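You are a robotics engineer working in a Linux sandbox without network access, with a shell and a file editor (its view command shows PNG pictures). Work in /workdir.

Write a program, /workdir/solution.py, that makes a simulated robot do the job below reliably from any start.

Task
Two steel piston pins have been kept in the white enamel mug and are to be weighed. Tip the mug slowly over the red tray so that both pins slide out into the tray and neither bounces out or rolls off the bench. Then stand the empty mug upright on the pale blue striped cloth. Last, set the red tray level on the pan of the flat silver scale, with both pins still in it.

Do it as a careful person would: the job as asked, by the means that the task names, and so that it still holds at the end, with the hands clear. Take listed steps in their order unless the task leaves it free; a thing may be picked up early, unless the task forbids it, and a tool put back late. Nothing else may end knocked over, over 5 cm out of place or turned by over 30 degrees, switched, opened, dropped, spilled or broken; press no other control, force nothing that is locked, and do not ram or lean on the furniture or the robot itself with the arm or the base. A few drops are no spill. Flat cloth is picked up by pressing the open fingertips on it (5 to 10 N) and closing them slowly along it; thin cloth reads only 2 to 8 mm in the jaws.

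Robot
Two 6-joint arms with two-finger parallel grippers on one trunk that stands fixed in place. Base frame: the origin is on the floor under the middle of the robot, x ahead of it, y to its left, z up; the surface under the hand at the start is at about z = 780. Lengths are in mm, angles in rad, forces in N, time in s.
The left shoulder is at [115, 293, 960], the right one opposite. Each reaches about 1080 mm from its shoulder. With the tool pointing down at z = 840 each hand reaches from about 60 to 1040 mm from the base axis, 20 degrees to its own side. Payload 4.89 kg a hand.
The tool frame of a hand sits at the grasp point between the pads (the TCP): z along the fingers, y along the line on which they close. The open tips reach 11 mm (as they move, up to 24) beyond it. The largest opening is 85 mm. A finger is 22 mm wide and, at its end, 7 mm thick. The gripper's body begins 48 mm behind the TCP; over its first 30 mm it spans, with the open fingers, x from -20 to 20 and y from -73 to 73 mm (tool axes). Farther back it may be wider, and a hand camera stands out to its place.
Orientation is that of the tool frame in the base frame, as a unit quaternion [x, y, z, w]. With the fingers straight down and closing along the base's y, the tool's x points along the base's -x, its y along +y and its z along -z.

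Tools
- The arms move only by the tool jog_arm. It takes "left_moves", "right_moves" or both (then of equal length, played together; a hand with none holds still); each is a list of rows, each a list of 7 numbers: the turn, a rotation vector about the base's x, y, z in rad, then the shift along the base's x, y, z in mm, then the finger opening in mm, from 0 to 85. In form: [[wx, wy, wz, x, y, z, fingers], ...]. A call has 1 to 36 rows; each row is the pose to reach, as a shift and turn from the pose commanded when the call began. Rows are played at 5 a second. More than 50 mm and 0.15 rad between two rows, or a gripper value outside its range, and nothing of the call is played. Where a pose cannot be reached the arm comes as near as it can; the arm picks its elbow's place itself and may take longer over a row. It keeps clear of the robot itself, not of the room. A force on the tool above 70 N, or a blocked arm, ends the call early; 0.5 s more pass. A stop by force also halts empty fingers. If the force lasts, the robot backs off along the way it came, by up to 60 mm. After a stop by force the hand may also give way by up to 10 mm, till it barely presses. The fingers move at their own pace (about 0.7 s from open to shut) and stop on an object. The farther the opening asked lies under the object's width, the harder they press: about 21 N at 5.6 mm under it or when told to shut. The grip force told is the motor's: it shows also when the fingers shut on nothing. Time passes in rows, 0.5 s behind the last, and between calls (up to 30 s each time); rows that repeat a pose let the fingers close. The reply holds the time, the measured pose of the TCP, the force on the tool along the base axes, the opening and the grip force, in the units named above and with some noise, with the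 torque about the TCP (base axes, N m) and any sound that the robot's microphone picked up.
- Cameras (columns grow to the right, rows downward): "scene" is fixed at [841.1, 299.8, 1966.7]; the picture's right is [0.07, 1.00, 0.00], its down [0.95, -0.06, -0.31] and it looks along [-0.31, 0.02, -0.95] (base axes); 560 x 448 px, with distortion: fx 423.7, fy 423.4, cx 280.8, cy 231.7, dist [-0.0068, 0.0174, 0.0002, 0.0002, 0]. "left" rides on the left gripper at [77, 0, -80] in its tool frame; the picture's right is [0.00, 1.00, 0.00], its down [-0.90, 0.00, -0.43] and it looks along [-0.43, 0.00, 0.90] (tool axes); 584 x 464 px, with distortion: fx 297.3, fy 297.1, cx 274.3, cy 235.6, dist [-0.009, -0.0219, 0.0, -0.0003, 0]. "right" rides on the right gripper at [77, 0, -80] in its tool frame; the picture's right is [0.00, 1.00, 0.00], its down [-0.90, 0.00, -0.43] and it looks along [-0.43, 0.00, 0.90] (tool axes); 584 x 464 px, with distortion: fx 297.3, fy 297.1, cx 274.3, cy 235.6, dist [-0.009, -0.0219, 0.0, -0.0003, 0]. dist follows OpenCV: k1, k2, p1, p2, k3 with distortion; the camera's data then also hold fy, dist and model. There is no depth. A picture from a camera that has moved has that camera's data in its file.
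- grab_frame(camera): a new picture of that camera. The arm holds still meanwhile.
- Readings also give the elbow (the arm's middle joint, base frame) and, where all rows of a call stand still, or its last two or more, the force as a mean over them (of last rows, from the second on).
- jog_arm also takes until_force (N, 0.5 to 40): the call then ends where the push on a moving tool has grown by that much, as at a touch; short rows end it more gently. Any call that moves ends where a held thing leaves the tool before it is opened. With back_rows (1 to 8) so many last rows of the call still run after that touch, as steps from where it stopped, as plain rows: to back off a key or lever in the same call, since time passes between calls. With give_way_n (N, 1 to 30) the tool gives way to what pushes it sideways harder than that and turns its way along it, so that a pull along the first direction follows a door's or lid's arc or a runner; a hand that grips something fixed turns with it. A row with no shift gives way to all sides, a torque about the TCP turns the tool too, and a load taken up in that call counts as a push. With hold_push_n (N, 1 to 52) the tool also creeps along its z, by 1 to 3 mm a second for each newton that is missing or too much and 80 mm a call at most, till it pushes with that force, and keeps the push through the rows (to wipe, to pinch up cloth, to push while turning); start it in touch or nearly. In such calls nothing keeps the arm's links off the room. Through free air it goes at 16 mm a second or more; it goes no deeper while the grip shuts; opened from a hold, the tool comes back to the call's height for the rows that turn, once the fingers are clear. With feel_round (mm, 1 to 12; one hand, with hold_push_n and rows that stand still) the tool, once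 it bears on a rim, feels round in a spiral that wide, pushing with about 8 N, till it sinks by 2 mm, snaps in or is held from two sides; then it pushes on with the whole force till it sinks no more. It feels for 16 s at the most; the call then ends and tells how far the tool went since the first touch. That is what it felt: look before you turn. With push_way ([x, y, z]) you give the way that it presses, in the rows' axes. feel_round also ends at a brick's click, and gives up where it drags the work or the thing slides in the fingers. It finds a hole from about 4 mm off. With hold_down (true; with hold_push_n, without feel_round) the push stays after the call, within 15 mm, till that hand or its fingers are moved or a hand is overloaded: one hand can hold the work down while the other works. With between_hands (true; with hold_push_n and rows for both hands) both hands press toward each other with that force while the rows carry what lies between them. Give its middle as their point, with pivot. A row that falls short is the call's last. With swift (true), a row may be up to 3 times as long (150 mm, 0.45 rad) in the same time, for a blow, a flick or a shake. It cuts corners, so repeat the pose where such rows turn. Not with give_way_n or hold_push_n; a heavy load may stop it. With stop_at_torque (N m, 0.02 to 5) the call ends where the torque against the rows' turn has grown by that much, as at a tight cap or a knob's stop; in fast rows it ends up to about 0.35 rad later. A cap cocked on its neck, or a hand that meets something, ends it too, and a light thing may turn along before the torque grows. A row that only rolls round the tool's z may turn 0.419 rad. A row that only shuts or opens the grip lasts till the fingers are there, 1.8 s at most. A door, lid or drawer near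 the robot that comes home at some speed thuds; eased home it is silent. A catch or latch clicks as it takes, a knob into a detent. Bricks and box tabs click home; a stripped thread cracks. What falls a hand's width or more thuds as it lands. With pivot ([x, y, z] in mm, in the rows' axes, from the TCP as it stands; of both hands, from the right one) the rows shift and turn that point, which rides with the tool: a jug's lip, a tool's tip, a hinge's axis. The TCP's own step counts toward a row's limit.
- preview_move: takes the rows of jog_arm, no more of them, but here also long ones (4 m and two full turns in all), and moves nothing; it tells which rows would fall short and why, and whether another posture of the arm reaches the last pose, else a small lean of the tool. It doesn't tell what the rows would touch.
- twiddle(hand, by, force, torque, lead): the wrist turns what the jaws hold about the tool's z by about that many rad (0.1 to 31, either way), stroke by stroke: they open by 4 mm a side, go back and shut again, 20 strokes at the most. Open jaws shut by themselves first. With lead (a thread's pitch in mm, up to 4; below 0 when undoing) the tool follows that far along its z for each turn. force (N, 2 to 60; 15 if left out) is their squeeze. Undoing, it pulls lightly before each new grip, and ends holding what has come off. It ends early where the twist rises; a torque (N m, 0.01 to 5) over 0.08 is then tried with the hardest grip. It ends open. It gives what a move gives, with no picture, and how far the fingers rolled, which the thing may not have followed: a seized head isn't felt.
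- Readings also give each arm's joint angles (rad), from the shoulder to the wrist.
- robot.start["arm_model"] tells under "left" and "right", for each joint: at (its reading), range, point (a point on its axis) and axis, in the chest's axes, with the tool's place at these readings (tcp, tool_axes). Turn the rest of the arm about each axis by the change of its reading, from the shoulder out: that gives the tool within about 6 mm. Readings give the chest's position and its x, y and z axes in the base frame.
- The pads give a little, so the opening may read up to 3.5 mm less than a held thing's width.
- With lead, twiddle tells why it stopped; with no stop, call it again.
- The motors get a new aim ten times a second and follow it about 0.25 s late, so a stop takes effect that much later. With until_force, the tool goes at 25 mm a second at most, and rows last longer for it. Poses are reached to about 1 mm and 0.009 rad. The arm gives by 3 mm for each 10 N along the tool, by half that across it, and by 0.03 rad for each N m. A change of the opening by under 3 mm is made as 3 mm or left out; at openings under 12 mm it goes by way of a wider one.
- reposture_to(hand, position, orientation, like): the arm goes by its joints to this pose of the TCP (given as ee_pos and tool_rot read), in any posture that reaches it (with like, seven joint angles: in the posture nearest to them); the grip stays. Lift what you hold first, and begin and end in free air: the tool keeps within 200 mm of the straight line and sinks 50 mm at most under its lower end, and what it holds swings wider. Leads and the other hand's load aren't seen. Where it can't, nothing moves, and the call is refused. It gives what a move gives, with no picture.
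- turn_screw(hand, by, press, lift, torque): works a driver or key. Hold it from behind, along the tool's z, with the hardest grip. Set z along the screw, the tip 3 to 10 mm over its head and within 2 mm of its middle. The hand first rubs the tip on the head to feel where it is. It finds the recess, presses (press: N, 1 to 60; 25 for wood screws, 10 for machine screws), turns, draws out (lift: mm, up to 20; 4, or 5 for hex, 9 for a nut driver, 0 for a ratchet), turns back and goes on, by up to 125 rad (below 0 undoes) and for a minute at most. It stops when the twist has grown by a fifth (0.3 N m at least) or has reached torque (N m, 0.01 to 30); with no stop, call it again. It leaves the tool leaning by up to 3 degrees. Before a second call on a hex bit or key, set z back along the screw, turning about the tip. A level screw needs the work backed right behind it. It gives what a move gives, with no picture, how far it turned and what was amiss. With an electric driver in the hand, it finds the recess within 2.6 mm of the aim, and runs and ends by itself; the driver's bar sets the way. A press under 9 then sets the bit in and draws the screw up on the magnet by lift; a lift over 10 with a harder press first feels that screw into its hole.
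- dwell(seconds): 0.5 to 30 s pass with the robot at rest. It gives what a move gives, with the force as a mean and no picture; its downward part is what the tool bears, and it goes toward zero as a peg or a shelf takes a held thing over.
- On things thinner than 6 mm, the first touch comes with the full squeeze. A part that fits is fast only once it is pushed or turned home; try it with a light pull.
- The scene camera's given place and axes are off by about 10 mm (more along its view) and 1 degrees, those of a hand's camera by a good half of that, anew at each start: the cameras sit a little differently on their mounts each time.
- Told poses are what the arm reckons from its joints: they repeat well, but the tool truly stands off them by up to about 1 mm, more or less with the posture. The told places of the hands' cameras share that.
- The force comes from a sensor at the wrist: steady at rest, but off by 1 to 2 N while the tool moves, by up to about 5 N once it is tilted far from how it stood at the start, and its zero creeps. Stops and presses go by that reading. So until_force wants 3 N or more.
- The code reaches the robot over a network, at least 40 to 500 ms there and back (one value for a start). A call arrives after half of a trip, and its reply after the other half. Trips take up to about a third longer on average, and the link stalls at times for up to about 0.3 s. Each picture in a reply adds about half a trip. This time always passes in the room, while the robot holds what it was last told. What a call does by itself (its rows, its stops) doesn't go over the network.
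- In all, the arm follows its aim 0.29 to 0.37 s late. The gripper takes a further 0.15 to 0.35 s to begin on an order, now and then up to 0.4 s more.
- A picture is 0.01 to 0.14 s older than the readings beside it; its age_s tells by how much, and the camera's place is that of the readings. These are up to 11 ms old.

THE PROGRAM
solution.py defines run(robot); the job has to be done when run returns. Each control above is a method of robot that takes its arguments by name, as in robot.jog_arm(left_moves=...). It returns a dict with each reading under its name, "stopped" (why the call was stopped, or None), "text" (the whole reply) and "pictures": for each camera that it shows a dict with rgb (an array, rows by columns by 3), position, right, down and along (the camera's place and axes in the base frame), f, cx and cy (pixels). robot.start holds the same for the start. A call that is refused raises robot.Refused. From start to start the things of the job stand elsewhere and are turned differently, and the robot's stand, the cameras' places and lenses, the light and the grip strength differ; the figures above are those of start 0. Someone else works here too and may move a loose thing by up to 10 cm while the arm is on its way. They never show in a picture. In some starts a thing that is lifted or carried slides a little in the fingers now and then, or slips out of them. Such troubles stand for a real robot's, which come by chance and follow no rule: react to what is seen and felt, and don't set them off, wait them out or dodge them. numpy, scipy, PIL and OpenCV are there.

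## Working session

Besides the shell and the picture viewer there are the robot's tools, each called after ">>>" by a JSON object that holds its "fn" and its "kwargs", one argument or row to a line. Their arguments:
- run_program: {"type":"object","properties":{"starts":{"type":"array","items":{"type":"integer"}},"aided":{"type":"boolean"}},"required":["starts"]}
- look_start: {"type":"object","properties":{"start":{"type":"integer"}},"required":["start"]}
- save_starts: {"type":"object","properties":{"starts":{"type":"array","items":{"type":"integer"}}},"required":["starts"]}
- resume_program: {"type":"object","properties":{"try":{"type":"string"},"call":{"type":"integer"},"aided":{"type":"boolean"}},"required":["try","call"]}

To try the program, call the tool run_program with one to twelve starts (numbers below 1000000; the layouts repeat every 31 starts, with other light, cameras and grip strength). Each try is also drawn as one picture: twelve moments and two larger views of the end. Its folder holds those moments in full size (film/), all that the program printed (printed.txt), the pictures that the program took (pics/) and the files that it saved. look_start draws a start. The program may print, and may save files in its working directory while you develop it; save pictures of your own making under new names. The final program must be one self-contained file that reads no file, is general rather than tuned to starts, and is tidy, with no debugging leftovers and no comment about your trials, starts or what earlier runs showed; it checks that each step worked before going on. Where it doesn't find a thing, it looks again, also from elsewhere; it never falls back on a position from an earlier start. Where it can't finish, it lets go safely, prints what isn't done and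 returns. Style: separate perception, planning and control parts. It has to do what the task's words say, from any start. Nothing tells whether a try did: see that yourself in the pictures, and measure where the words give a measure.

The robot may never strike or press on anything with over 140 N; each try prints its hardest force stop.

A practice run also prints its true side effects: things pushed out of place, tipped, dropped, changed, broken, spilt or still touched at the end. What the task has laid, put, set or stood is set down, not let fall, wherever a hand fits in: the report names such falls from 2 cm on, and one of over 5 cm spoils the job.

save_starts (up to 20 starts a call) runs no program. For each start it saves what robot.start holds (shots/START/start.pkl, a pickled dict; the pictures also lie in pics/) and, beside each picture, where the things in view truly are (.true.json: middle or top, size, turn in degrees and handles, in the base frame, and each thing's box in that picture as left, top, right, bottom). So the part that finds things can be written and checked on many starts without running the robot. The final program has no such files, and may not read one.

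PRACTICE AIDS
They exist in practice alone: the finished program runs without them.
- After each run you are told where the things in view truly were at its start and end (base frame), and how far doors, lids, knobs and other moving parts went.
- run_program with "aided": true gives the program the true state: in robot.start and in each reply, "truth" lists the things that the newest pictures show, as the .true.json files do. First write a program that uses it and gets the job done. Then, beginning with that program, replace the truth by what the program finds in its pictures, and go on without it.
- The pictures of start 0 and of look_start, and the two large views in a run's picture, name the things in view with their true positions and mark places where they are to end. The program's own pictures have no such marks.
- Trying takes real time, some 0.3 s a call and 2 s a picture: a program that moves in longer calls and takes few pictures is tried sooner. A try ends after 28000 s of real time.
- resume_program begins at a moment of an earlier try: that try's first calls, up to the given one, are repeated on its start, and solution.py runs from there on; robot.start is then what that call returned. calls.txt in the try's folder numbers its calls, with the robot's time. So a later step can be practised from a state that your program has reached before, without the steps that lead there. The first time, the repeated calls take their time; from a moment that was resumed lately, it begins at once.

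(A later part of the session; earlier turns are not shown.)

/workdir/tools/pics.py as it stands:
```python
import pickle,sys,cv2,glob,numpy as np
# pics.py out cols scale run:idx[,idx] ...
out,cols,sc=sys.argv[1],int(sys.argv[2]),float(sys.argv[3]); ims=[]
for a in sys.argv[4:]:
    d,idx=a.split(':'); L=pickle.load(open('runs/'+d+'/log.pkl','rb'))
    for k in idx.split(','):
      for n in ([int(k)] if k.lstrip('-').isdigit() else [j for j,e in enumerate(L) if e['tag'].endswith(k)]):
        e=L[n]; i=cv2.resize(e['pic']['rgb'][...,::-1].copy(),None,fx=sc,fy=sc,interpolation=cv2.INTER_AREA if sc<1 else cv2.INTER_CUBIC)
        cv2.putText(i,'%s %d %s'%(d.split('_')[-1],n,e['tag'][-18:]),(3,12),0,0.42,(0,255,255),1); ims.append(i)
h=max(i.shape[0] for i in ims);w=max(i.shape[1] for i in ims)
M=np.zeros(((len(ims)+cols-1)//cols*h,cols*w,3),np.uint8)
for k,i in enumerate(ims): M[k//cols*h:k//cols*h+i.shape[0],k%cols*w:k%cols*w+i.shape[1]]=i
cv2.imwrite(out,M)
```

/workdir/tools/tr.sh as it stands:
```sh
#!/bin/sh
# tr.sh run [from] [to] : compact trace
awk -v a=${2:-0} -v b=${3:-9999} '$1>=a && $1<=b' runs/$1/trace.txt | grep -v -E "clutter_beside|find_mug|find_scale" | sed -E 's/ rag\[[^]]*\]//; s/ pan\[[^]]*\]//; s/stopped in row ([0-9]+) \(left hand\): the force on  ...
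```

>>> {"fn": "run_program", "kwargs": {
  "starts": [76,77,78,79,80,81,93,94,95,96]
}}

```text
start 76: the program ran to its end; ended at 223 s after 101 calls; force stops 0; side effects: none; picture: runs/025_start76/film.png
truly, at the start (base frame, mm): enamel mug middle [390.0, 275.0, 820.0], turned -90.0 degrees; red reject tray middle [421.0, 767.0, 802.0], turned 129.0 degrees; steel piston pin middle [374.0, 290.0, 817.0], turned -90.0 degrees; steel piston pin middle [406.0, 290.0, 817.0], turned -90.0 degrees; cotton rag middle [413.0, 48.0, 781.0], its own corners [[306.0, 145.0, 781.0], [314.0, -53.0, 781.0], [513.0, -45.0, 781.0], [505.0, 152.0, 781.0]], 100% lying open; bench scale pan top [868.0, 275.0, 798.0], turned -90.0 degrees; red stop knob middle [588.0, 409.0, 852.0], slid to 0.0 (shut 0.0, open 7.0); green start button middle [588.0, 475.0, 826.0], slid to -0.0 (shut 0.0, open 2.0); extractor switch middle [585.0, 342.0, 834.0], turned to 40.0 degrees (shut -40.0, open 40.0); grade dial middle [585.0, 278.0, 834.0], turned to -45.0 degrees (shut -45.0, open 45.0)
truly, at the end (base frame, mm): enamel mug middle [416.0, 32.0, 821.0], turned -90.0 degrees; red reject tray middle [869.0, 277.0, 820.0], turned 90.0 degrees; steel piston pin middle [875.0, 257.0, 815.0], turned 147.0 degrees; steel piston pin middle [910.0, 246.0, 815.0], turned 167.0 degrees; cotton rag middle [413.0, 48.0, 781.0], its own corners [[306.0, 145.0, 781.0], [314.0, -53.0, 781.0], [513.0, -45.0, 781.0], [505.0, 152.0, 781.0]], 100% lying open; bench scale pan top [868.0, 275.0, 798.0], turned -90.0 degrees; bench scale middle [850.0, 275.0, 789.0], turned -90.0 degrees; bench scale tare button middle [764.0, 220.0, 799.0], slid to -0.0 (shut 0.0,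 open 2.0); computer mouse middle [735.0, 450.0, 802.0], turned -78.0 degrees; small cleaning brush middle [690.0, 250.0, 797.0], turned -90.0 degrees; blue mouse mat middle [775.0, 493.0, 781.0], turned -78.0 degrees; orange bottle lid middle [1006.0, 574.0, 915.0], turned 90.0 degrees; silver piston middle [833.0, 560.0, 821.0], turned -30.0 degrees; dark piston middle [906.0, 72.0, 822.0], turned 135.0 degrees; dark piston middle [803.0, 72.0, 822.0], turned -90.0 degrees; rubber stamp middle [680.0, 159.0, 819.0], turned -90.0 degrees
truly, parts that move: red stop knob slides from 0 (shut) to 7 (open) mm: 0 at the start, 0 to 0 on the way, 0 at the end; green start button slides from 0 (shut) to 2 (open) mm: -0 at the start, -0 to -0 on the way, -0 at the end; extractor switch turns from -40 (shut) to 40 (open) degrees: 40 at the start, 40 to 40 on the way, 40 at the end; grade dial turns from -45 (shut) to 45 (open) degrees: -45 at the start, -45 to -45 on the way, -45 at the end; blue reset button slides from 0 (shut) to 2 (open) mm: -0 at the start, -0 to -0 on the way, -0 at the end; bench scale tare button slides from 0 (shut) to 2 (open) mm: -0 at the start, -0 to -0 on the way, -0 at the end
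222 Done.

start 77: the program ran to its end; ended at 187 s after 110 calls; force stops 0; side effects: none; picture: runs/025_start77/film.png
truly, at the start (base frame, mm): enamel mug middle [340.0, 325.0, 820.0], turned -90.0 degrees; red reject tray middle [329.0, 513.0, 802.0], turned -22.0 degrees; steel piston pin middle [324.0, 340.0, 817.0], turned -90.0 degrees; steel piston pin middle [356.0, 340.0, 817.0], turned -90.0 degrees; cotton rag middle [363.0, 98.0, 781.0], its own corners [[256.0, 195.0, 781.0], [264.0, -3.0, 781.0], [463.0, 5.0, 781.0], [455.0, 202.0, 781.0]], 100% lying open; bench scale pan top [818.0, 325.0, 798.0], turned -90.0 degrees; red stop knob middle [538.0, 459.0, 852.0], slid to 0.0 (shut 0.0, open 7.0); extractor switch middle [535.0, 392.0, 834.0], turned to 40.0 degrees (shut -40.0, open 40.0); green start button middle [538.0, 525.0, 826.0], slid to -0.0 (shut 0.0, open 2.0); grade dial middle [535.0, 328.0, 834.0], turned to -45.0 degrees (shut -45.0, open 45.0); blue reset button middle [538.0, 269.0, 826.0], slid to -0.0 (shut 0.0, open 2.0)
truly, at the end (base frame, mm): enamel mug middle [364.0, 82.0, 821.0], turned -90.0 degrees; red reject tray middle [820.0, 328.0, 820.0], turned -91.0 degrees; steel piston pin middle [772.0, 326.0, 815.0], turned -1.0 degrees; steel piston pin middle [798.0, 323.0, 815.0], turned 179.0 degrees; cotton rag middle [363.0, 97.0, 781.0], its own corners [[256.0, 194.0, 781.0], [264.0, -3.0, 781.0], [463.0, 4.0, 781.0], [455.0, 201.0, 781.0]], 100% lying open; bench scale pan top [818.0, 325.0, 798.0], turned -90.0 degrees; bench scale middle [800.0, 325.0, 789.0], turned -90.0 degrees; bench scale tare button middle [714.0, 270.0, 799.0], slid to -0.0 (shut 0.0, open 2.0);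 computer mouse middle [685.0, 500.0, 802.0], turned -78.0 degrees; small cleaning brush middle [640.0, 300.0, 797.0], turned -90.0 degrees; orange bottle lid middle [956.0, 624.0, 915.0], turned 90.0 degrees; blue mouse mat middle [725.0, 543.0, 781.0], turned -78.0 degrees; silver piston middle [783.0, 610.0, 821.0], turned -30.0 degrees; dark piston middle [856.0, 122.0, 822.0], turned 135.0 degrees; dark piston middle [753.0, 122.0, 822.0], turned -90.0 degrees; rubber stamp middle [630.0, 209.0, 819.0], turned -90.0 degrees
truly, parts that move: red stop knob slides from 0 (shut) to 7 (open) mm: 0 at the start, 0 to 0 on the way, 0 at the end; extractor switch turns from -40 (shut) to 40 (open) degrees: 40 at the start, 40 to 40 on the way, 40 at the end; green start button slides from 0 (shut) to 2 (open) mm: -0 at the start, -0 to -0 on the way, -0 at the end; grade dial turns from -45 (shut) to 45 (open) degrees: -45 at the start, -45 to -45 on the way, -45 at the end; blue reset button slides from 0 (shut) to 2 (open) mm: -0 at the start, -0 to -0 on the way, -0 at the end; bench scale tare button slides from 0 (shut) to 2 (open) mm: -0 at the start, -0 to -0 on the way, -0 at the end
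187 Done.

start 78: the program ran to its end; ended at 301 s after 137 calls; force stops 0; side effects: none; picture: runs/025_start78/film.png
truly, at the start (base frame, mm): enamel mug middle [340.0, 375.0, 820.0], turned -90.0 degrees; red reject tray middle [399.0, 792.0, 802.0], turned -136.0 degrees; steel piston pin middle [324.0, 390.0, 817.0], turned -90.0 degrees; steel piston pin middle [356.0, 390.0, 817.0], turned -90.0 degrees; cotton rag middle [363.0, 148.0, 781.0], its own corners [[256.0, 245.0, 781.0], [264.0, 47.0, 781.0], [463.0, 55.0, 781.0], [455.0, 252.0, 781.0]], 100% lying open; bench scale pan top [818.0, 375.0, 798.0], turned -90.0 degrees; red stop knob middle [538.0, 509.0, 852.0], slid to 0.0 (shut 0.0, open 7.0); green start button middle [538.0, 575.0, 826.0], slid to -0.0 (shut 0.0, open 2.0); extractor switch middle [535.0, 443.0, 834.0], turned to 40.0 degrees (shut -40.0, open 40.0); grade dial middle [535.0, 378.0, 834.0], turned to -45.0 degrees (shut -45.0, open 45.0); computer mouse middle [685.0, 550.0, 802.0], turned -78.0 degrees; white lot card middle [555.0, -10.0, 781.0], turned -87.0 degrees
truly, at the end (base frame, mm): enamel mug middle [364.0, 132.0, 821.0], turned -89.0 degrees; red reject tray middle [818.0, 376.0, 820.0], turned -91.0 degrees; steel piston pin middle [840.0, 343.0, 815.0], turned -1.0 degrees; steel piston pin middle [866.0, 344.0, 815.0], turned 179.0 degrees; cotton rag middle [363.0, 148.0, 781.0], its own corners [[256.0, 244.0, 781.0], [264.0, 47.0, 781.0], [463.0, 55.0, 781.0], [455.0, 252.0, 781.0]], 100% lying open; bench scale pan top [818.0, 375.0, 798.0], turned -90.0 degrees; bench scale middle [800.0, 375.0, 789.0], turned -90.0 degrees; bench scale tare button middle [714.0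, 320.0, 799.0], slid to -0.0 (shut 0.0, open 2.0); computer mouse middle [685.0, 550.0, 802.0], turned -78.0 degrees; small cleaning brush middle [640.0, 350.0, 797.0], turned -90.0 degrees; blue mouse mat middle [725.0, 594.0, 781.0], turned -77.0 degrees; orange bottle lid middle [956.0, 674.0, 915.0], turned 90.0 degrees; silver piston middle [783.0, 660.0, 821.0], turned -30.0 degrees; dark piston middle [856.0, 172.0, 822.0], turned 135.0 degrees; dark piston middle [753.0, 172.0, 822.0], turned -90.0 degrees; red stop knob middle [538.0, 509.0, 852.0], slid to 0.0 (shut 0.0, open 7.0)
truly, parts that move: red stop knob slides from 0 (shut) to 7 (open) mm: 0 at the start, 0 to 0 on the way, 0 at the end; green start button slides from 0 (shut) to 2 (open) mm: -0 at the start, -0 to -0 on the way, -0 at the end; extractor switch turns from -40 (shut) to 40 (open) degrees: 40 at the start, 40 to 40 on the way, 40 at the end; grade dial turns from -45 (shut) to 45 (open) degrees: -45 at the start, -45 to -45 on the way, -45 at the end; blue reset button slides from 0 (shut) to 2 (open) mm: -0 at the start, -0 to -0 on the way, -0 at the end; bench scale tare button slides from 0 (shut) to 2 (open) mm: -0 at the start, -0 to -0 on the way, -0 at the end
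208 Setback: the tray has slid in the fingers.
301 Done.

start 79: the program ran to its end; ended at 292 s after 156 calls; force stops 0; side effects: none; picture: runs/025_start79/film.png
truly, at the start (base frame, mm): enamel mug middle [340.0, 325.0, 820.0], turned -90.0 degrees; red reject tray middle [318.0, 537.0, 802.0], turned -132.0 degrees; steel piston pin middle [324.0, 340.0, 817.0], turned -90.0 degrees; steel piston pin middle [356.0, 340.0, 817.0], turned -90.0 degrees; cotton rag middle [363.0, 98.0, 781.0], its own corners [[256.0, 195.0, 781.0], [264.0, -3.0, 781.0], [463.0, 5.0, 781.0], [455.0, 202.0, 781.0]], 100% lying open; bench scale pan top [818.0, 325.0, 798.0], turned -90.0 degrees; red stop knob middle [538.0, 459.0, 852.0], slid to 0.0 (shut 0.0, open 7.0); extractor switch middle [535.0, 392.0, 834.0], turned to 40.0 degrees (shut -40.0, open 40.0); green start button middle [538.0, 525.0, 826.0], slid to -0.0 (shut 0.0, open 2.0); grade dial middle [535.0, 328.0, 834.0], turned to -45.0 degrees (shut -45.0, open 45.0)
truly, at the end (base frame, mm): enamel mug middle [364.0, 82.0, 821.0], turned -90.0 degrees; red reject tray middle [818.0, 323.0, 820.0], turned -89.0 degrees; steel piston pin middle [797.0, 310.0, 815.0], turned -179.0 degrees; steel piston pin middle [772.0, 305.0, 815.0], turned 1.0 degrees; cotton rag middle [363.0, 98.0, 781.0], its own corners [[256.0, 194.0, 781.0], [264.0, -3.0, 781.0], [463.0, 4.0, 781.0], [455.0, 202.0, 781.0]], 100% lying open; bench scale pan top [818.0, 325.0, 798.0], turned -90.0 degrees; bench scale middle [800.0, 325.0, 789.0], turned -90.0 degrees; bench scale tare button middle [714.0, 270.0, 799.0], slid to -0.0 (shut 0.0, open 2.0); computer mouse middle [685.0, 500.0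, 802.0], turned -78.0 degrees; small cleaning brush middle [640.0, 300.0, 797.0], turned -90.0 degrees; blue mouse mat middle [725.0, 543.0, 781.0], turned -78.0 degrees; orange bottle lid middle [956.0, 624.0, 915.0], turned 90.0 degrees; silver piston middle [783.0, 610.0, 821.0], turned -30.0 degrees; dark piston middle [856.0, 122.0, 822.0], turned 135.0 degrees; dark piston middle [753.0, 122.0, 822.0], turned -90.0 degrees; rubber stamp middle [630.0, 209.0, 819.0], turned -90.0 degrees
truly, parts that move: red stop knob slides from 0 (shut) to 7 (open) mm: 0 at the start, 0 to 0 on the way, 0 at the end; extractor switch turns from -40 (shut) to 40 (open) degrees: 40 at the start, 40 to 40 on the way, 40 at the end; green start button slides from 0 (shut) to 2 (open) mm: -0 at the start, -0 to -0 on the way, -0 at the end; grade dial turns from -45 (shut) to 45 (open) degrees: -45 at the start, -45 to -45 on the way, -45 at the end; blue reset button slides from 0 (shut) to 2 (open) mm: -0 at the start, -0 to -0 on the way, -0 at the end; bench scale tare button slides from 0 (shut) to 2 (open) mm: -0 at the start, -0 to -0 on the way, -0 at the end
180 Setback: stopped in row 7 (left hand): the held thing left the tool; the commanded pose is now the measured one.
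214 Setback: the tray has slid in the fingers.
291 Done.

start 80: the program ran to its end; ended at 184 s after 96 calls; force stops 0; side effects: none; picture: runs/025_start80/film.png
truly, at the start (base frame, mm): enamel mug middle [340.0, 325.0, 820.0], turned -90.0 degrees; red reject tray middle [358.0, 782.0, 802.0], turned -127.0 degrees; steel piston pin middle [324.0, 340.0, 817.0], turned -90.0 degrees; steel piston pin middle [356.0, 340.0, 817.0], turned -90.0 degrees; cotton rag middle [363.0, 98.0, 781.0], its own corners [[256.0, 195.0, 781.0], [264.0, -3.0, 781.0], [463.0, 5.0, 781.0], [455.0, 202.0, 781.0]], 100% lying open; bench scale pan top [818.0, 325.0, 798.0], turned -90.0 degrees; red stop knob middle [538.0, 459.0, 852.0], slid to 0.0 (shut 0.0, open 7.0); extractor switch middle [535.0, 392.0, 834.0], turned to 40.0 degrees (shut -40.0, open 40.0); green start button middle [538.0, 525.0, 826.0], slid to -0.0 (shut 0.0, open 2.0); blue reset button middle [538.0, 269.0, 826.0], slid to -0.0 (shut 0.0, open 2.0); grade dial middle [535.0, 328.0, 834.0], turned to -45.0 degrees (shut -45.0, open 45.0); ink pad middle [600.0, 110.0, 788.0], turned -90.0 degrees; white lot card middle [555.0, -60.0, 781.0], turned -87.0 degrees
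truly, at the end (base frame, mm): enamel mug middle [364.0, 77.0, 821.0], turned -88.0 degrees; red reject tray middle [817.0, 326.0, 820.0], turned -90.0 degrees; steel piston pin middle [769.0, 291.0, 815.0], turned 0.0 degrees; steel piston pin middle [809.0, 314.0, 815.0], turned 12.0 degrees; cotton rag middle [363.0, 95.0, 781.0], its own corners [[256.0, 192.0, 781.0], [264.0, -6.0, 781.0], [462.0, 1.0, 781.0], [455.0, 198.0, 781.0]], 100% lying open; bench scale pan top [818.0, 325.0, 798.0], turned -90.0 degrees; bench scale middle [800.0, 325.0, 789.0], turned -90.0 degrees; bench scale tare button middle [714.0, 270.0, 799.0], slid to -0.0 (shut 0.0, open 2.0); computer mouse middle [685.0, 500.0, 802.0], turned -78.0 degrees; small cleaning brush middle [640.0, 300.0, 797.0], turned -90.0 degrees; blue mouse mat middle [725.0, 543.0, 781.0], turned -78.0 degrees; orange bottle lid middle [956.0, 624.0, 915.0], turned 90.0 degrees; silver piston middle [783.0, 610.0, 821.0], turned -30.0 degrees; dark piston middle [856.0, 122.0, 822.0], turned 135.0 degrees; dark piston middle [753.0, 122.0, 822.0], turned -90.0 degrees; rubber stamp middle [630.0, 209.0, 819.0], turned -90.0 degrees
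truly, parts that move: red stop knob slides from 0 (shut) to 7 (open) mm: 0 at the start, 0 to 0 on the way, 0 at the end; extractor switch turns from -40 (shut) to 40 (open) degrees: 40 at the start, 40 to 40 on the way, 40 at the end; green start button slides from 0 (shut) to 2 (open) mm: -0 at the start, -0 to -0 on the way, -0 at the end; blue reset button slides from 0 (shut) to 2 (open) mm: -0 at the start, -0 to -0 on the way, -0 at the end; grade dial turns from -45 (shut) to 45 (open) degrees: -45 at the start, -45 to -45 on the way, -45 at the end; bench scale tare button slides from 0 (shut) to 2 (open) mm: -0 at the start, -0 to -0 on the way, -0 at the end; gauge needle turns from 0 (shut) to 342 (open) degrees: -0 at the start, -0 to -0 on the way, -0 at the end
183 Done.

start 81: the program ran to its end; ended at 186 s after 98 calls; force stops 0; side effects: none; picture: runs/025_start81/film.png
truly, at the start (base frame, mm): enamel mug middle [390.0, 375.0, 820.0], turned -90.0 degrees; red reject tray middle [352.0, 819.0, 802.0], turned 4.0 degrees; steel piston pin middle [374.0, 390.0, 817.0], turned -90.0 degrees; steel piston pin middle [406.0, 390.0, 817.0], turned -90.0 degrees; cotton rag middle [413.0, 148.0, 781.0], its own corners [[306.0, 245.0, 781.0], [314.0, 47.0, 781.0], [513.0, 55.0, 781.0], [505.0, 252.0, 781.0]], 100% lying open; bench scale pan top [868.0, 375.0, 798.0], turned -90.0 degrees; red stop knob middle [588.0, 509.0, 852.0], slid to 0.0 (shut 0.0, open 7.0); green start button middle [588.0, 575.0, 826.0], slid to -0.0 (shut 0.0, open 2.0); extractor switch middle [585.0, 442.0, 834.0], turned to 40.0 degrees (shut -40.0, open 40.0); grade dial middle [585.0, 378.0, 834.0], turned to -45.0 degrees (shut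 -45.0, open 45.0); white lot card middle [605.0, -10.0, 781.0], turned -87.0 degrees; blue reset button middle [588.0, 319.0, 826.0], slid to -0.0 (shut 0.0, open 2.0); ink pad middle [650.0, 160.0, 788.0], turned -90.0 degrees
truly, at the end (base frame, mm): enamel mug middle [417.0, 134.0, 821.0], turned -89.0 degrees; red reject tray middle [870.0, 373.0, 820.0], turned 90.0 degrees; steel piston pin middle [891.0, 338.0, 815.0], turned -1.0 degrees; steel piston pin middle [918.0, 344.0, 815.0], turned 180.0 degrees; cotton rag middle [413.0, 148.0, 781.0], its own corners [[306.0, 245.0, 781.0], [314.0, 47.0, 781.0], [513.0, 55.0, 781.0], [505.0, 252.0, 781.0]], 100% lying open; bench scale pan top [868.0, 375.0, 798.0], turned -90.0 degrees; bench scale middle [850.0, 375.0, 789.0], turned -90.0 degrees; bench scale tare button middle [764.0, 320.0, 799.0], slid to -0.0 (shut 0.0, open 2.0); computer mouse middle [735.0, 550.0, 802.0], turned -78.0 degrees; small cleaning brush middle [690.0, 350.0, 797.0], turned -90.0 degrees; orange bottle lid middle [1006.0, 674.0, 915.0], turned 90.0 degrees; blue mouse mat middle [775.0, 593.0, 781.0], turned -78.0 degrees; silver piston middle [833.0, 660.0, 821.0], turned -30.0 degrees; dark piston middle [906.0, 172.0, 822.0], turned 135.0 degrees; dark piston middle [803.0, 172.0, 822.0], turned -90.0 degrees; rubber stamp middle [680.0, 259.0, 819.0], turned -90.0 degrees
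truly, parts that move: red stop knob slides from 0 (shut) to 7 (open) mm: 0 at the start, 0 to 0 on the way, 0 at the end; green start button slides from 0 (shut) to 2 (open) mm: -0 at the start, -0 to -0 on the way, -0 at the end; extractor switch turns from -40 (shut) to 40 (open) degrees: 40 at the start, 40 to 40 on the way, 40 at the end; grade dial turns from -45 (shut) to 45 (open) degrees: -45 at the start, -45 to -45 on the way, -45 at the end; blue reset button slides from 0 (shut) to 2 (open) mm: -0 at the start, -0 to -0 on the way, -0 at the end; bench scale tare button slides from 0 (shut) to 2 (open) mm: -0 at the start, -0 to -0 on the way, -0 at the end
186 Done.

start 93: the program ran to its end; ended at 341 s after 165 calls; force stops 0; side effects: none; picture: runs/025_start93/film.png
truly, at the start (base frame, mm): enamel mug middle [390.0, 325.0, 820.0], turned -90.0 degrees; red reject tray middle [432.0, 769.0, 802.0], turned -3.0 degrees; steel piston pin middle [374.0, 340.0, 817.0], turned -90.0 degrees; steel piston pin middle [406.0, 340.0, 817.0], turned -90.0 degrees; cotton rag middle [413.0, 98.0, 781.0], its own corners [[306.0, 195.0, 781.0], [314.0, -3.0, 781.0], [513.0, 5.0, 781.0], [505.0, 202.0, 781.0]], 100% lying open; bench scale pan top [868.0, 325.0, 798.0], turned -90.0 degrees; red stop knob middle [588.0, 459.0, 852.0], slid to 0.0 (shut 0.0, open 7.0); green start button middle [588.0, 525.0, 826.0], slid to -0.0 (shut 0.0, open 2.0); extractor switch middle [585.0, 392.0, 834.0], turned to 40.0 degrees (shut -40.0, open 40.0); grade dial middle [585.0, 328.0, 834.0], turned to -45.0 degrees (shut -45.0, open 45.0)
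truly, at the end (base frame, mm): enamel mug middle [418.0, 110.0, 821.0], turned 60.0 degrees; red reject tray middle [868.0, 327.0, 820.0], turned -90.0 degrees; steel piston pin middle [885.0, 284.0, 815.0], turned -180.0 degrees; steel piston pin middle [916.0, 296.0, 815.0], turned -180.0 degrees; cotton rag middle [414.0, 99.0, 781.0], its own corners [[307.0, 195.0, 781.0], [316.0, -2.0, 781.0], [514.0, 7.0, 781.0], [505.0, 204.0, 781.0]], 100% lying open; bench scale pan top [868.0, 325.0, 798.0], turned -90.0 degrees; bench scale middle [850.0, 325.0, 789.0], turned -90.0 degrees; bench scale tare button middle [764.0, 270.0, 799.0], slid to -0.0 (shut 0.0, open 2.0); computer mouse middle [735.0, 500.0, 802.0], turned -78.0 degrees; small cleaning brush middle [690.0, 300.0, 797.0], turned -90.0 degrees; blue mouse mat middle [775.0, 543.0, 781.0], turned -78.0 degrees; orange bottle lid middle [1006.0, 624.0, 915.0], turned 90.0 degrees; silver piston middle [833.0, 610.0, 821.0], turned -30.0 degrees; dark piston middle [906.0, 122.0, 822.0], turned 135.0 degrees; dark piston middle [803.0, 122.0, 822.0], turned -90.0 degrees; rubber stamp middle [680.0, 209.0, 819.0], turned -90.0 degrees
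truly, parts that move: red stop knob slides from 0 (shut) to 7 (open) mm: 0 at the start, 0 to 0 on the way, 0 at the end; green start button slides from 0 (shut) to 2 (open) mm: -0 at the start, -0 to -0 on the way, -0 at the end; extractor switch turns from -40 (shut) to 40 (open) degrees: 40 at the start, 40 to 40 on the way, 40 at the end; grade dial turns from -45 (shut) to 45 (open) degrees: -45 at the start, -45 to -45 on the way, -45 at the end; blue reset button slides from 0 (shut) to 2 (open) mm: -0 at the start, -0 to -0 on the way, -0 at the end; bench scale tare button slides from 0 (shut) to 2 (open) mm: -0 at the start, -0 to -0 on the way, -0 at the end
121 Setback: stopped in row 9 (left hand): the held thing left the tool; the commanded pose is now the measured one.
190 Setback: stopped in row 10 (left hand): the held thing left the tool; the commanded pose is now the measured one.
217 Setback: the mug has left its place.
340 Done.

start 94: the program ran to its end; ended at 256 s after 124 calls; force stops 0; side effects: none; picture: runs/025_start94/film.png
truly, at the start (base frame, mm): enamel mug middle [390.0, 375.0, 820.0], turned -90.0 degrees; red reject tray middle [460.0, 682.0, 802.0], turned -98.0 degrees; steel piston pin middle [374.0, 390.0, 817.0], turned -90.0 degrees; steel piston pin middle [406.0, 390.0, 817.0], turned -90.0 degrees; cotton rag middle [413.0, 148.0, 781.0], its own corners [[306.0, 245.0, 781.0], [314.0, 47.0, 781.0], [513.0, 55.0, 781.0], [505.0, 252.0, 781.0]], 100% lying open; bench scale pan top [868.0, 375.0, 798.0], turned -90.0 degrees; red stop knob middle [588.0, 509.0, 852.0], slid to 0.0 (shut 0.0, open 7.0); green start button middle [588.0, 575.0, 826.0], slid to -0.0 (shut 0.0, open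 2.0); extractor switch middle [585.0, 443.0, 834.0], turned to 40.0 degrees (shut -40.0, open 40.0); white lot card middle [605.0, -10.0, 781.0], turned -87.0 degrees; grade dial middle [585.0, 378.0, 834.0], turned to -45.0 degrees (shut -45.0, open 45.0); ink pad middle [650.0, 160.0, 788.0], turned -90.0 degrees; blue reset button middle [588.0, 319.0, 826.0], slid to -0.0 (shut 0.0, open 2.0); computer mouse middle [735.0, 550.0, 802.0], turned -78.0 degrees; rubber stamp middle [680.0, 259.0, 819.0], turned -90.0 degrees; dark piston middle [707.0, 813.0, 822.0], turned 28.0 degrees
truly, at the end (base frame, mm): enamel mug middle [410.0, 129.0, 821.0], turned -98.0 degrees; red reject tray middle [869.0, 376.0, 820.0], turned -90.0 degrees; steel piston pin middle [881.0, 363.0, 815.0], turned 19.0 degrees; steel piston pin middle [917.0, 354.0, 815.0], turned -180.0 degrees; cotton rag middle [413.0, 148.0, 781.0], its own corners [[306.0, 245.0, 781.0], [314.0, 47.0, 781.0], [513.0, 55.0, 781.0], [505.0, 252.0, 781.0]], 100% lying open; bench scale pan top [868.0, 375.0, 798.0], turned -90.0 degrees; bench scale middle [850.0, 375.0, 789.0], turned -90.0 degrees; bench scale tare button middle [764.0, 320.0, 799.0], slid to -0.0 (shut 0.0, open 2.0); computer mouse middle [735.0, 550.0, 802.0], turned -78.0 degrees; small cleaning brush middle [690.0, 350.0, 797.0], turned -90.0 degrees; orange bottle lid middle [1006.0, 674.0, 915.0], turned 90.0 degrees; blue mouse mat middle [775.0, 594.0, 781.0], turned -77.0 degrees; silver piston middle [833.0, 660.0, 821.0], turned -30.0 degrees; dark piston middle [906.0, 172.0, 822.0], turned 135.0 degrees; dark piston middle [803.0, 172.0, 822.0], turned -90.0 degrees; rubber stamp middle [680.0, 259.0, 819.0], turned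 -90.0 degrees
truly, parts that move: red stop knob slides from 0 (shut) to 7 (open) mm: 0 at the start, 0 to 0 on the way, 0 at the end; green start button slides from 0 (shut) to 2 (open) mm: -0 at the start, -0 to -0 on the way, -0 at the end; extractor switch turns from -40 (shut) to 40 (open) degrees: 40 at the start, 40 to 40 on the way, 40 at the end; grade dial turns from -45 (shut) to 45 (open) degrees: -45 at the start, -45 to -45 on the way, -45 at the end; blue reset button slides from 0 (shut) to 2 (open) mm: -0 at the start, -0 to -0 on the way, -0 at the end; bench scale tare button slides from 0 (shut) to 2 (open) mm: -0 at the start, -0 to -0 on the way, -0 at the end
50 Setback: the mug has left its place.
256 Done.

start 95: the program ran to its end; ended at 256 s after 131 calls; force stops 0; side effects: none; picture: runs/025_start95/film.png
truly, at the start (base frame, mm): enamel mug middle [340.0, 325.0, 820.0], turned -90.0 degrees; red reject tray middle [379.0, 697.0, 802.0], turned 72.0 degrees; steel piston pin middle [324.0, 340.0, 817.0], turned -90.0 degrees; steel piston pin middle [356.0, 340.0, 817.0], turned -90.0 degrees; cotton rag middle [363.0, 98.0, 781.0], its own corners [[256.0, 195.0, 781.0], [264.0, -3.0, 781.0], [463.0, 5.0, 781.0], [455.0, 202.0, 781.0]], 100% lying open; bench scale pan top [818.0, 325.0, 798.0], turned -90.0 degrees; red stop knob middle [538.0, 459.0, 852.0], slid to 0.0 (shut 0.0, open 7.0); green start button middle [538.0, 525.0, 826.0], slid to -0.0 (shut 0.0, open 2.0); extractor switch middle [535.0, 393.0, 834.0], turned to 40.0 degrees (shut -40.0, open 40.0); white lot card middle [555.0, -60.0, 781.0], turned -87.0 degrees; ink pad middle [600.0, 110.0, 788.0], turned -90.0 degrees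; grade dial middle [535.0, 328.0, 834.0], turned to -45.0 degrees (shut -45.0, open 45.0); blue reset button middle [538.0, 269.0, 826.0], slid to -0.0 (shut 0.0, open 2.0); rubber stamp middle [630.0, 209.0, 819.0], turned -90.0 degrees; dark piston middle [753.0, 20.0, 822.0], turned -15.0 degrees; dark piston middle [753.0, 122.0, 822.0], turned -90.0 degrees
truly, at the end (base frame, mm): enamel mug middle [364.0, 82.0, 821.0], turned -90.0 degrees; red reject tray middle [817.0, 325.0, 820.0], turned 91.0 degrees; steel piston pin middle [769.0, 321.0, 815.0], turned 1.0 degrees; steel piston pin middle [795.0, 325.0, 815.0], turned -179.0 degrees; cotton rag middle [363.0, 98.0, 781.0], its own corners [[256.0, 194.0, 781.0], [264.0, -3.0, 781.0], [463.0, 5.0, 781.0], [455.0, 202.0, 781.0]], 100% lying open; bench scale pan top [818.0, 325.0, 798.0], turned -90.0 degrees; bench scale middle [800.0, 325.0, 789.0], turned -90.0 degrees; bench scale tare button middle [714.0, 270.0, 799.0], slid to -0.0 (shut 0.0, open 2.0); computer mouse middle [685.0, 500.0, 802.0], turned -78.0 degrees; small cleaning brush middle [640.0, 300.0, 797.0], turned -90.0 degrees; blue mouse mat middle [725.0, 544.0, 781.0], turned -77.0 degrees; orange bottle lid middle [956.0, 624.0, 915.0], turned 90.0 degrees; silver piston middle [783.0, 610.0, 821.0], turned -30.0 degrees; dark piston middle [856.0, 122.0, 822.0], turned 135.0 degrees; dark piston middle [753.0, 122.0, 822.0], turned -90.0 degrees; rubber stamp middle [630.0, 209.0, 819.0], turned -90.0 degrees
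truly, parts that move: red stop knob slides from 0 (shut) to 7 (open) mm: 0 at the start, 0 to 0 on the way, 0 at the end; green start button slides from 0 (shut) to 2 (open) mm: -0 at the start, -0 to -0 on the way, -0 at the end; extractor switch turns from -40 (shut) to 40 (open) degrees: 40 at the start, 40 to 40 on the way, 40 at the end; grade dial turns from -45 (shut) to 45 (open) degrees: -45 at the start, -45 to -45 on the way, -45 at the end; blue reset button slides from 0 (shut) to 2 (open) mm: -0 at the start, -0 to -0 on the way, -0 at the end; bench scale tare button slides from 0 (shut) to 2 (open) mm: -0 at the start, -0 to -0 on the way, -0 at the end
188 Setback: stopped in row 9 (left hand): the held thing left the tool; the commanded pose is now the measured one.
255 Done.

start 96: the program ran to its end; ended at 226 s after 112 calls; force stops 0; side effects: none; picture: runs/025_start96/film.png
truly, at the start (base frame, mm): enamel mug middle [340.0, 325.0, 820.0], turned -90.0 degrees; red reject tray middle [302.0, 811.0, 802.0], turned -172.0 degrees; steel piston pin middle [324.0, 340.0, 817.0], turned -90.0 degrees; steel piston pin middle [356.0, 340.0, 817.0], turned -90.0 degrees; cotton rag middle [363.0, 98.0, 781.0], its own corners [[256.0, 195.0, 781.0], [264.0, -3.0, 781.0], [463.0, 5.0, 781.0], [455.0, 202.0, 781.0]], 100% lying open; bench scale pan top [818.0, 325.0, 798.0], turned -90.0 degrees; red stop knob middle [538.0, 459.0, 852.0], slid to 0.0 (shut 0.0, open 7.0); green start button middle [538.0, 525.0, 826.0], slid to -0.0 (shut 0.0, open 2.0); extractor switch middle [535.0, 392.0, 834.0], turned to 40.0 degrees (shut -40.0, open 40.0); grade dial middle [535.0, 328.0, 834.0], turned to -45.0 degrees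 (shut -45.0, open 45.0)
truly, at the end (base frame, mm): enamel mug middle [364.0, 81.0, 821.0], turned -89.0 degrees; red reject tray middle [819.0, 324.0, 820.0], turned -90.0 degrees; steel piston pin middle [837.0, 307.0, 815.0], turned 171.0 degrees; steel piston pin middle [866.0, 296.0, 815.0], turned 178.0 degrees; cotton rag middle [363.0, 98.0, 781.0], its own corners [[256.0, 195.0, 781.0], [264.0, -3.0, 781.0], [463.0, 5.0, 781.0], [455.0, 202.0, 781.0]], 100% lying open; bench scale pan top [818.0, 325.0, 798.0], turned -90.0 degrees; bench scale middle [800.0, 325.0, 789.0], turned -90.0 degrees; bench scale tare button middle [714.0, 270.0, 799.0], slid to -0.0 (shut 0.0, open 2.0); computer mouse middle [685.0, 500.0, 802.0], turned -78.0 degrees; small cleaning brush middle [640.0, 300.0, 797.0], turned -90.0 degrees; orange bottle lid middle [956.0, 624.0, 915.0], turned 90.0 degrees; blue mouse mat middle [725.0, 543.0, 781.0], turned -78.0 degrees; silver piston middle [783.0, 610.0, 821.0], turned -30.0 degrees; dark piston middle [856.0, 122.0, 822.0], turned 135.0 degrees; dark piston middle [753.0, 122.0, 822.0], turned -90.0 degrees; rubber stamp middle [630.0, 209.0, 819.0], turned -90.0 degrees
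truly, parts that move: red stop knob slides from 0 (shut) to 7 (open) mm: 0 at the start, 0 to 0 on the way, 0 at the end; green start button slides from 0 (shut) to 2 (open) mm: -0 at the start, -0 to -0 on the way, -0 at the end; extractor switch turns from -40 (shut) to 40 (open) degrees: 40 at the start, 40 to 40 on the way, 40 at the end; grade dial turns from -45 (shut) to 45 (open) degrees: -45 at the start, -45 to -45 on the way, -45 at the end; blue reset button slides from 0 (shut) to 2 (open) mm: -0 at the start, -0 to -0 on the way, -0 at the end; bench scale tare button slides from 0 (shut) to 2 (open) mm: -0 at the start, -0 to -0 on the way, -0 at the end; gauge needle turns from 0 (shut) to 342 (open) degrees: -0 at the start, -0 to -0 on the way, -0 at the end
226 Done.
```

```bash
cd /workdir && f(){ tools/tr.sh $1 $2 $3 | sed -E 's/ (pin|tray)\[[^]]*\]//g' | grep -v PREVIEW | cut -c1-220; }; echo 93; f 025_start93 105 260; echo 79; f 025_start79 160 260; echo 95; f 025_start95 170 230; echo 94; f 025_start94 35 70; python3 tools/pics.py view/a.png 3 1.0 024_start73:18,19,20,21,22,16
```

```text
93

 105.0 #50 pic14 tip/watch [449,768,965,357,0,0] w80.1 | held=G(-11,64,p67,h0) | mug_is_empty=True | plan_look_past_mug=R4[416,378,930,270,50,0]
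 116.6 #54 pic15 stand_on_cloth/watch [416,378,931,270,50,0] w80.1 | held=G(-12,65,p64,h0) | find_cloth=(416,96,y0) | plan_standing=[R4[416,108,930,270,64,0] 80]
 120.8 #56 STOP stand_on_cloth/set_down stopped in row 9 (left hand): the held thing left the tool; the commanded pose is now the measured one w55.9 z930.4
 120.8 PRINT Setback: stopped in row 9 (left hand): the held thing left the tool; the commanded pose is now the measured one.
 122.4 #57 dwell let_go/load F[-0.9,-2.5,-0.2] T[0.18,-0.02,0.14] w0.0
 128.9 #62 pic16 stands_on_cloth/locate_mug [416,364,1097,270,11,0] w85.2 | sight_mug=None
 134.7 #65 pic17 locate_mug/wide_views [430,401,1199,180,0,0] w85.2 | strayed_mug_guesses=[(470,454,y0) (479,460,y0 TILT88) (578,10,y0)]
 140.0 #68 pic18 stands_on_cloth/locate_mug [470,512,1097,270,12,0] w85.2 | sight_mug=None
 143.4 #71 pic19 stands_on_cloth/locate_mug [479,520,1096,270,12,0] w85.2 | sight_mug=None | sight_fallen_mug=None (2.7s)
 152.1 #74 pic20 locate_mug/look_round [561,460,987,360,-34,0] w85.2 | sight_fallen_mug=None (2.4s)
 165.6 #78 pic21 locate_mug/look_round [478,542,987,90,-33,0] w85.2 | sight_fallen_mug=(482,457,y85 TILT88) (2.5s) | plan_fallen_grasp=[G(-5,51,p68,h0) R3[485,499,911,85,-20,0]]
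 171.8 #82 pic22 take/reach_for_fallen [485,499,911,85,-20,0] w85.2 | sight_fallen_mug=(481,457,y86 TILT88) (2.3s)
 180.0 #85 pic23 take/close_on [483,468,826,85,-20,0] w85.2 | held=G(-4,49,p67,h0)
 186.7 #89 pic24 close_on/watch [482,468,912,85,-20,0] w81.6 | held=G(-4,49,p68,h0) | plan_look_past_mug=R4[416,386,930,270,50,0]
 190.5 #91 STOP stand_on_cloth stopped in row 10 (left hand): the held thing left the tool; the commanded pose is now the measured one w43.2 z930.0
 190.5 #91 SOUND stand_on_cloth heard: thud
 190.5 PRINT Setback: stopped in row 10 (left hand): the held thing left the tool; the commanded pose is now the measured one.
 192.2 #92 dwell let_go/load F[-0.7,-0.9,-0.1] T[0.11,-0.08,0.06] w0.0
 201.1 #97 pic25 stands_on_cloth/locate_mug [483,528,1096,270,11,0] w85.2 | sight_mug=S(476.9,409.2,z780 m1.00)
 204.5 #100 pic26 stands_on_cloth/locate_mug [476,469,1096,270,12,0] w85.2 | sight_mug=S(476.8,409.1,z780 m1.00) | find_cloth=None
 209.9 #103 pic27 stands_on_cloth/locate_cloth [416,155,1066,270,11,0] w85.2 | find_cloth=(412,100,y0) | plan_pinch=[237.00 R3[455,376,925,147,0,0]]
 216.7 #106 pic28 stand_on_cloth/shift_by_rim [455,377,925,147,0,0] w85.2 | sight_mug=None
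 216.7 PRINT Setback: the mug has left its place.
 218.8 #107 dwell let_go/load F[-0.2,-0.2,0.0] T[0.05,-0.03,0.0] w85.2
 226.6 #112 pic29 stands_on_cloth/locate_mug [477,468,1096,270,12,0] w85.2 | sight_mug=S(380.7,396.5,z780 m1.00)
 230.3 #115 pic30 stands_on_cloth/locate_mug [381,456,1096,270,11,0] w85.2 | sight_mug=S(380.7,397.1,z780 m1.00) | find_cloth=None
 235.6 #118 pic31 stands_on_cloth/locate_cloth [411,159,1067,270,11,0] w85.2 | find_cloth=(412,100,y0) | plan_pinch=[237.00 R3[359,364,925,147,0,0]]
 242.2 #121 pic32 stand_on_cloth/shift_by_rim [359,365,925,147,0,0] w85.2 | sight_mug=S(380.8,397.4,z780 m1.00)
79

 163.6 #88 pic22 take/locate_tray [359,580,997,228,12,0] w16.8 | tray_guess=(319,532,y50) | sight_tray=(319,533,y49) | find_pins=[(-8,18,y6) (-13,42,y6)] | plan_tray_grasp=[TG(a-8 s-1 sw180 p0) R3[361,486,872,229,0,0] (8
 167.7 #92 pic23 take/close_on [361,486,872,229,0,0] w16.8 | sight_tray=(318,533,y49)
 176.5 #96 dwell take/load F[0.4,-0.1,-1.7] T[0.17,-0.05,-0.09] w4.1
 180.3 #98 STOP set_on_scale/take stopped in row 7 (left hand): the held thing left the tool; the commanded pose is now the measured one w0.0 z906.4
 180.3 PRINT Setback: stopped in row 7 (left hand): the held thing left the tool; the commanded pose is now the measured one.
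 181.8 #99 dwell let_go/load F[0.0,-0.6,-0.4] T[0.1,-0.01,0.01] w0.0
 188.9 #104 pic24 set_on_scale/locate_scale [801,383,1004,271,11,0] w84.7 | sight_scale=(801,323,y1)
 194.6 #107 pic25 take/locate_tray [356,579,996,229,12,0] w84.7 | tray_guess=(313,534,y50) | sight_tray=(314,534,y49) | find_pins=[(-14,20,y0) (-20,46,y174)] | plan_tray_grasp=[TG(a-13 s-1 sw180 p0) R3[353,483,872,229,0,
 199.8 #111 pic26 take/close_on [353,483,872,230,0,0] w17.5 | sight_tray=(313,533,y49)
 209.2 #115 dwell take/load F[0.9,-1.0,-1.6] T[0.12,0.17,-0.07] w4.1
 213.8 PRINT Setback: the tray has slid in the fingers.
 215.2 #118 dwell let_go/load F[0.2,-1.2,-5.5] T[-0.05,-0.22,-0.01] w7.9
 225.2 #121 dwell lower_until_borne/load F[0.7,-0.7,-3.2] T[-0.11,-0.09,-0.01] w5.5
 228.3 #122 STOP lower_until_borne/feel_to TOUCH r12 w4.1 z837.9
 229.8 #123 dwell lower_until_borne/load F[0.6,-0.5,-1.8] T[0.09,0.12,-0.04] w4.1
 240.5 #130 pic27 set_on_scale/locate_scale [800,382,1004,270,12,0] w85.2 | sight_scale=(801,323,y1)
 246.3 #133 pic28 take/locate_tray [353,579,996,229,12,0] w85.2 | tray_guess=(310,534,y50) | sight_tray=(311,535,y50) | find_pins=[(-14,22,y0) (-14,46,y0)] | plan_tray_grasp=[TG(a-11 s-1 sw180 p0) R3[352,486,872,230,0,0]
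 251.4 #137 pic29 take/close_on [352,486,872,230,0,0] w17.3 | sight_tray=(310,534,y50)
95

 173.6 #90 pic23 take/close_on [316,715,872,253,0,0] w16.8 | sight_tray=None | tray_guess=(377,706,y75)
 184.0 #94 dwell take/load F[0.1,0.1,-1.7] T[0.41,-0.2,0.02] w4.1
 188.4 #96 STOP set_on_scale/take stopped in row 9 (left hand): the held thing left the tool; the commanded pose is now the measured one w0.0 z933.0
 188.4 PRINT Setback: stopped in row 9 (left hand): the held thing left the tool; the commanded pose is now the measured one.
 190.0 #97 dwell let_go/load F[-0.2,0.2,-0.2] T[-0.05,-0.04,-0.02] w0.0
 198.0 #102 pic24 set_on_scale/locate_scale [798,384,1004,271,11,0] w85.2 | sight_scale=(799,324,y1)
 204.1 #105 pic25 take/locate_tray [396,754,996,253,12,0] w85.2 | tray_guess=(327,713,y75) | sight_tray=(328,712,y76)
 206.9 #108 pic26 take/locate_tray [343,770,996,256,11,0] w85.2 | tray_guess=(328,712,y75) | sight_tray=(328,713,y76) | find_pins=[(0,22,y0) (0,46,y0)] | plan_tray_grasp=[TG(a0 s-1 sw180 p0) R3[390,698,872,256,0,0] (817,
 212.4 #112 pic27 take/close_on [390,697,873,256,0,0] w16.8 | sight_tray=None | tray_guess=(328,717,y75)
 222.7 #116 dwell take/load F[-0.5,0.4,-2.0] T[0.14,-0.21,-0.02] w4.1
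94

 38.6 #16 pic4 pour/locate_tray [470,746,997,260,11,0] w85.2 | tray_guess=(460,680,y80) | sight_tray=(461,682,y82)
 43.0 #19 pic5 pour/locate_mug [386,450,1016,270,11,0] w85.2 | sight_mug=S(391.3,390.3,z780 m1.00) | plan_mug_grasp=[G(-5,51,p68,h0) R3[391,470,861,270,68,0]]
 50.0 #23 pic6 take/reach_for_standing [392,469,862,270,68,0] w85.2 | sight_mug=None
 50.0 PRINT Setback: the mug has left its place.
 52.5 #24 dwell let_go/load F[4.5,3.3,1.2] T[-0.03,0.29,-0.61] w85.2
 63.8 #31 pic7 pour/locate_tray [470,741,997,262,11,0] w85.2 | tray_guess=(461,682,y80) | sight_tray=(461,682,y82)
 68.2 #34 pic8 pour/locate_mug [390,450,1016,270,12,0] w85.2 | sight_mug=S(391.3,390.1,z780 m1.00)
```

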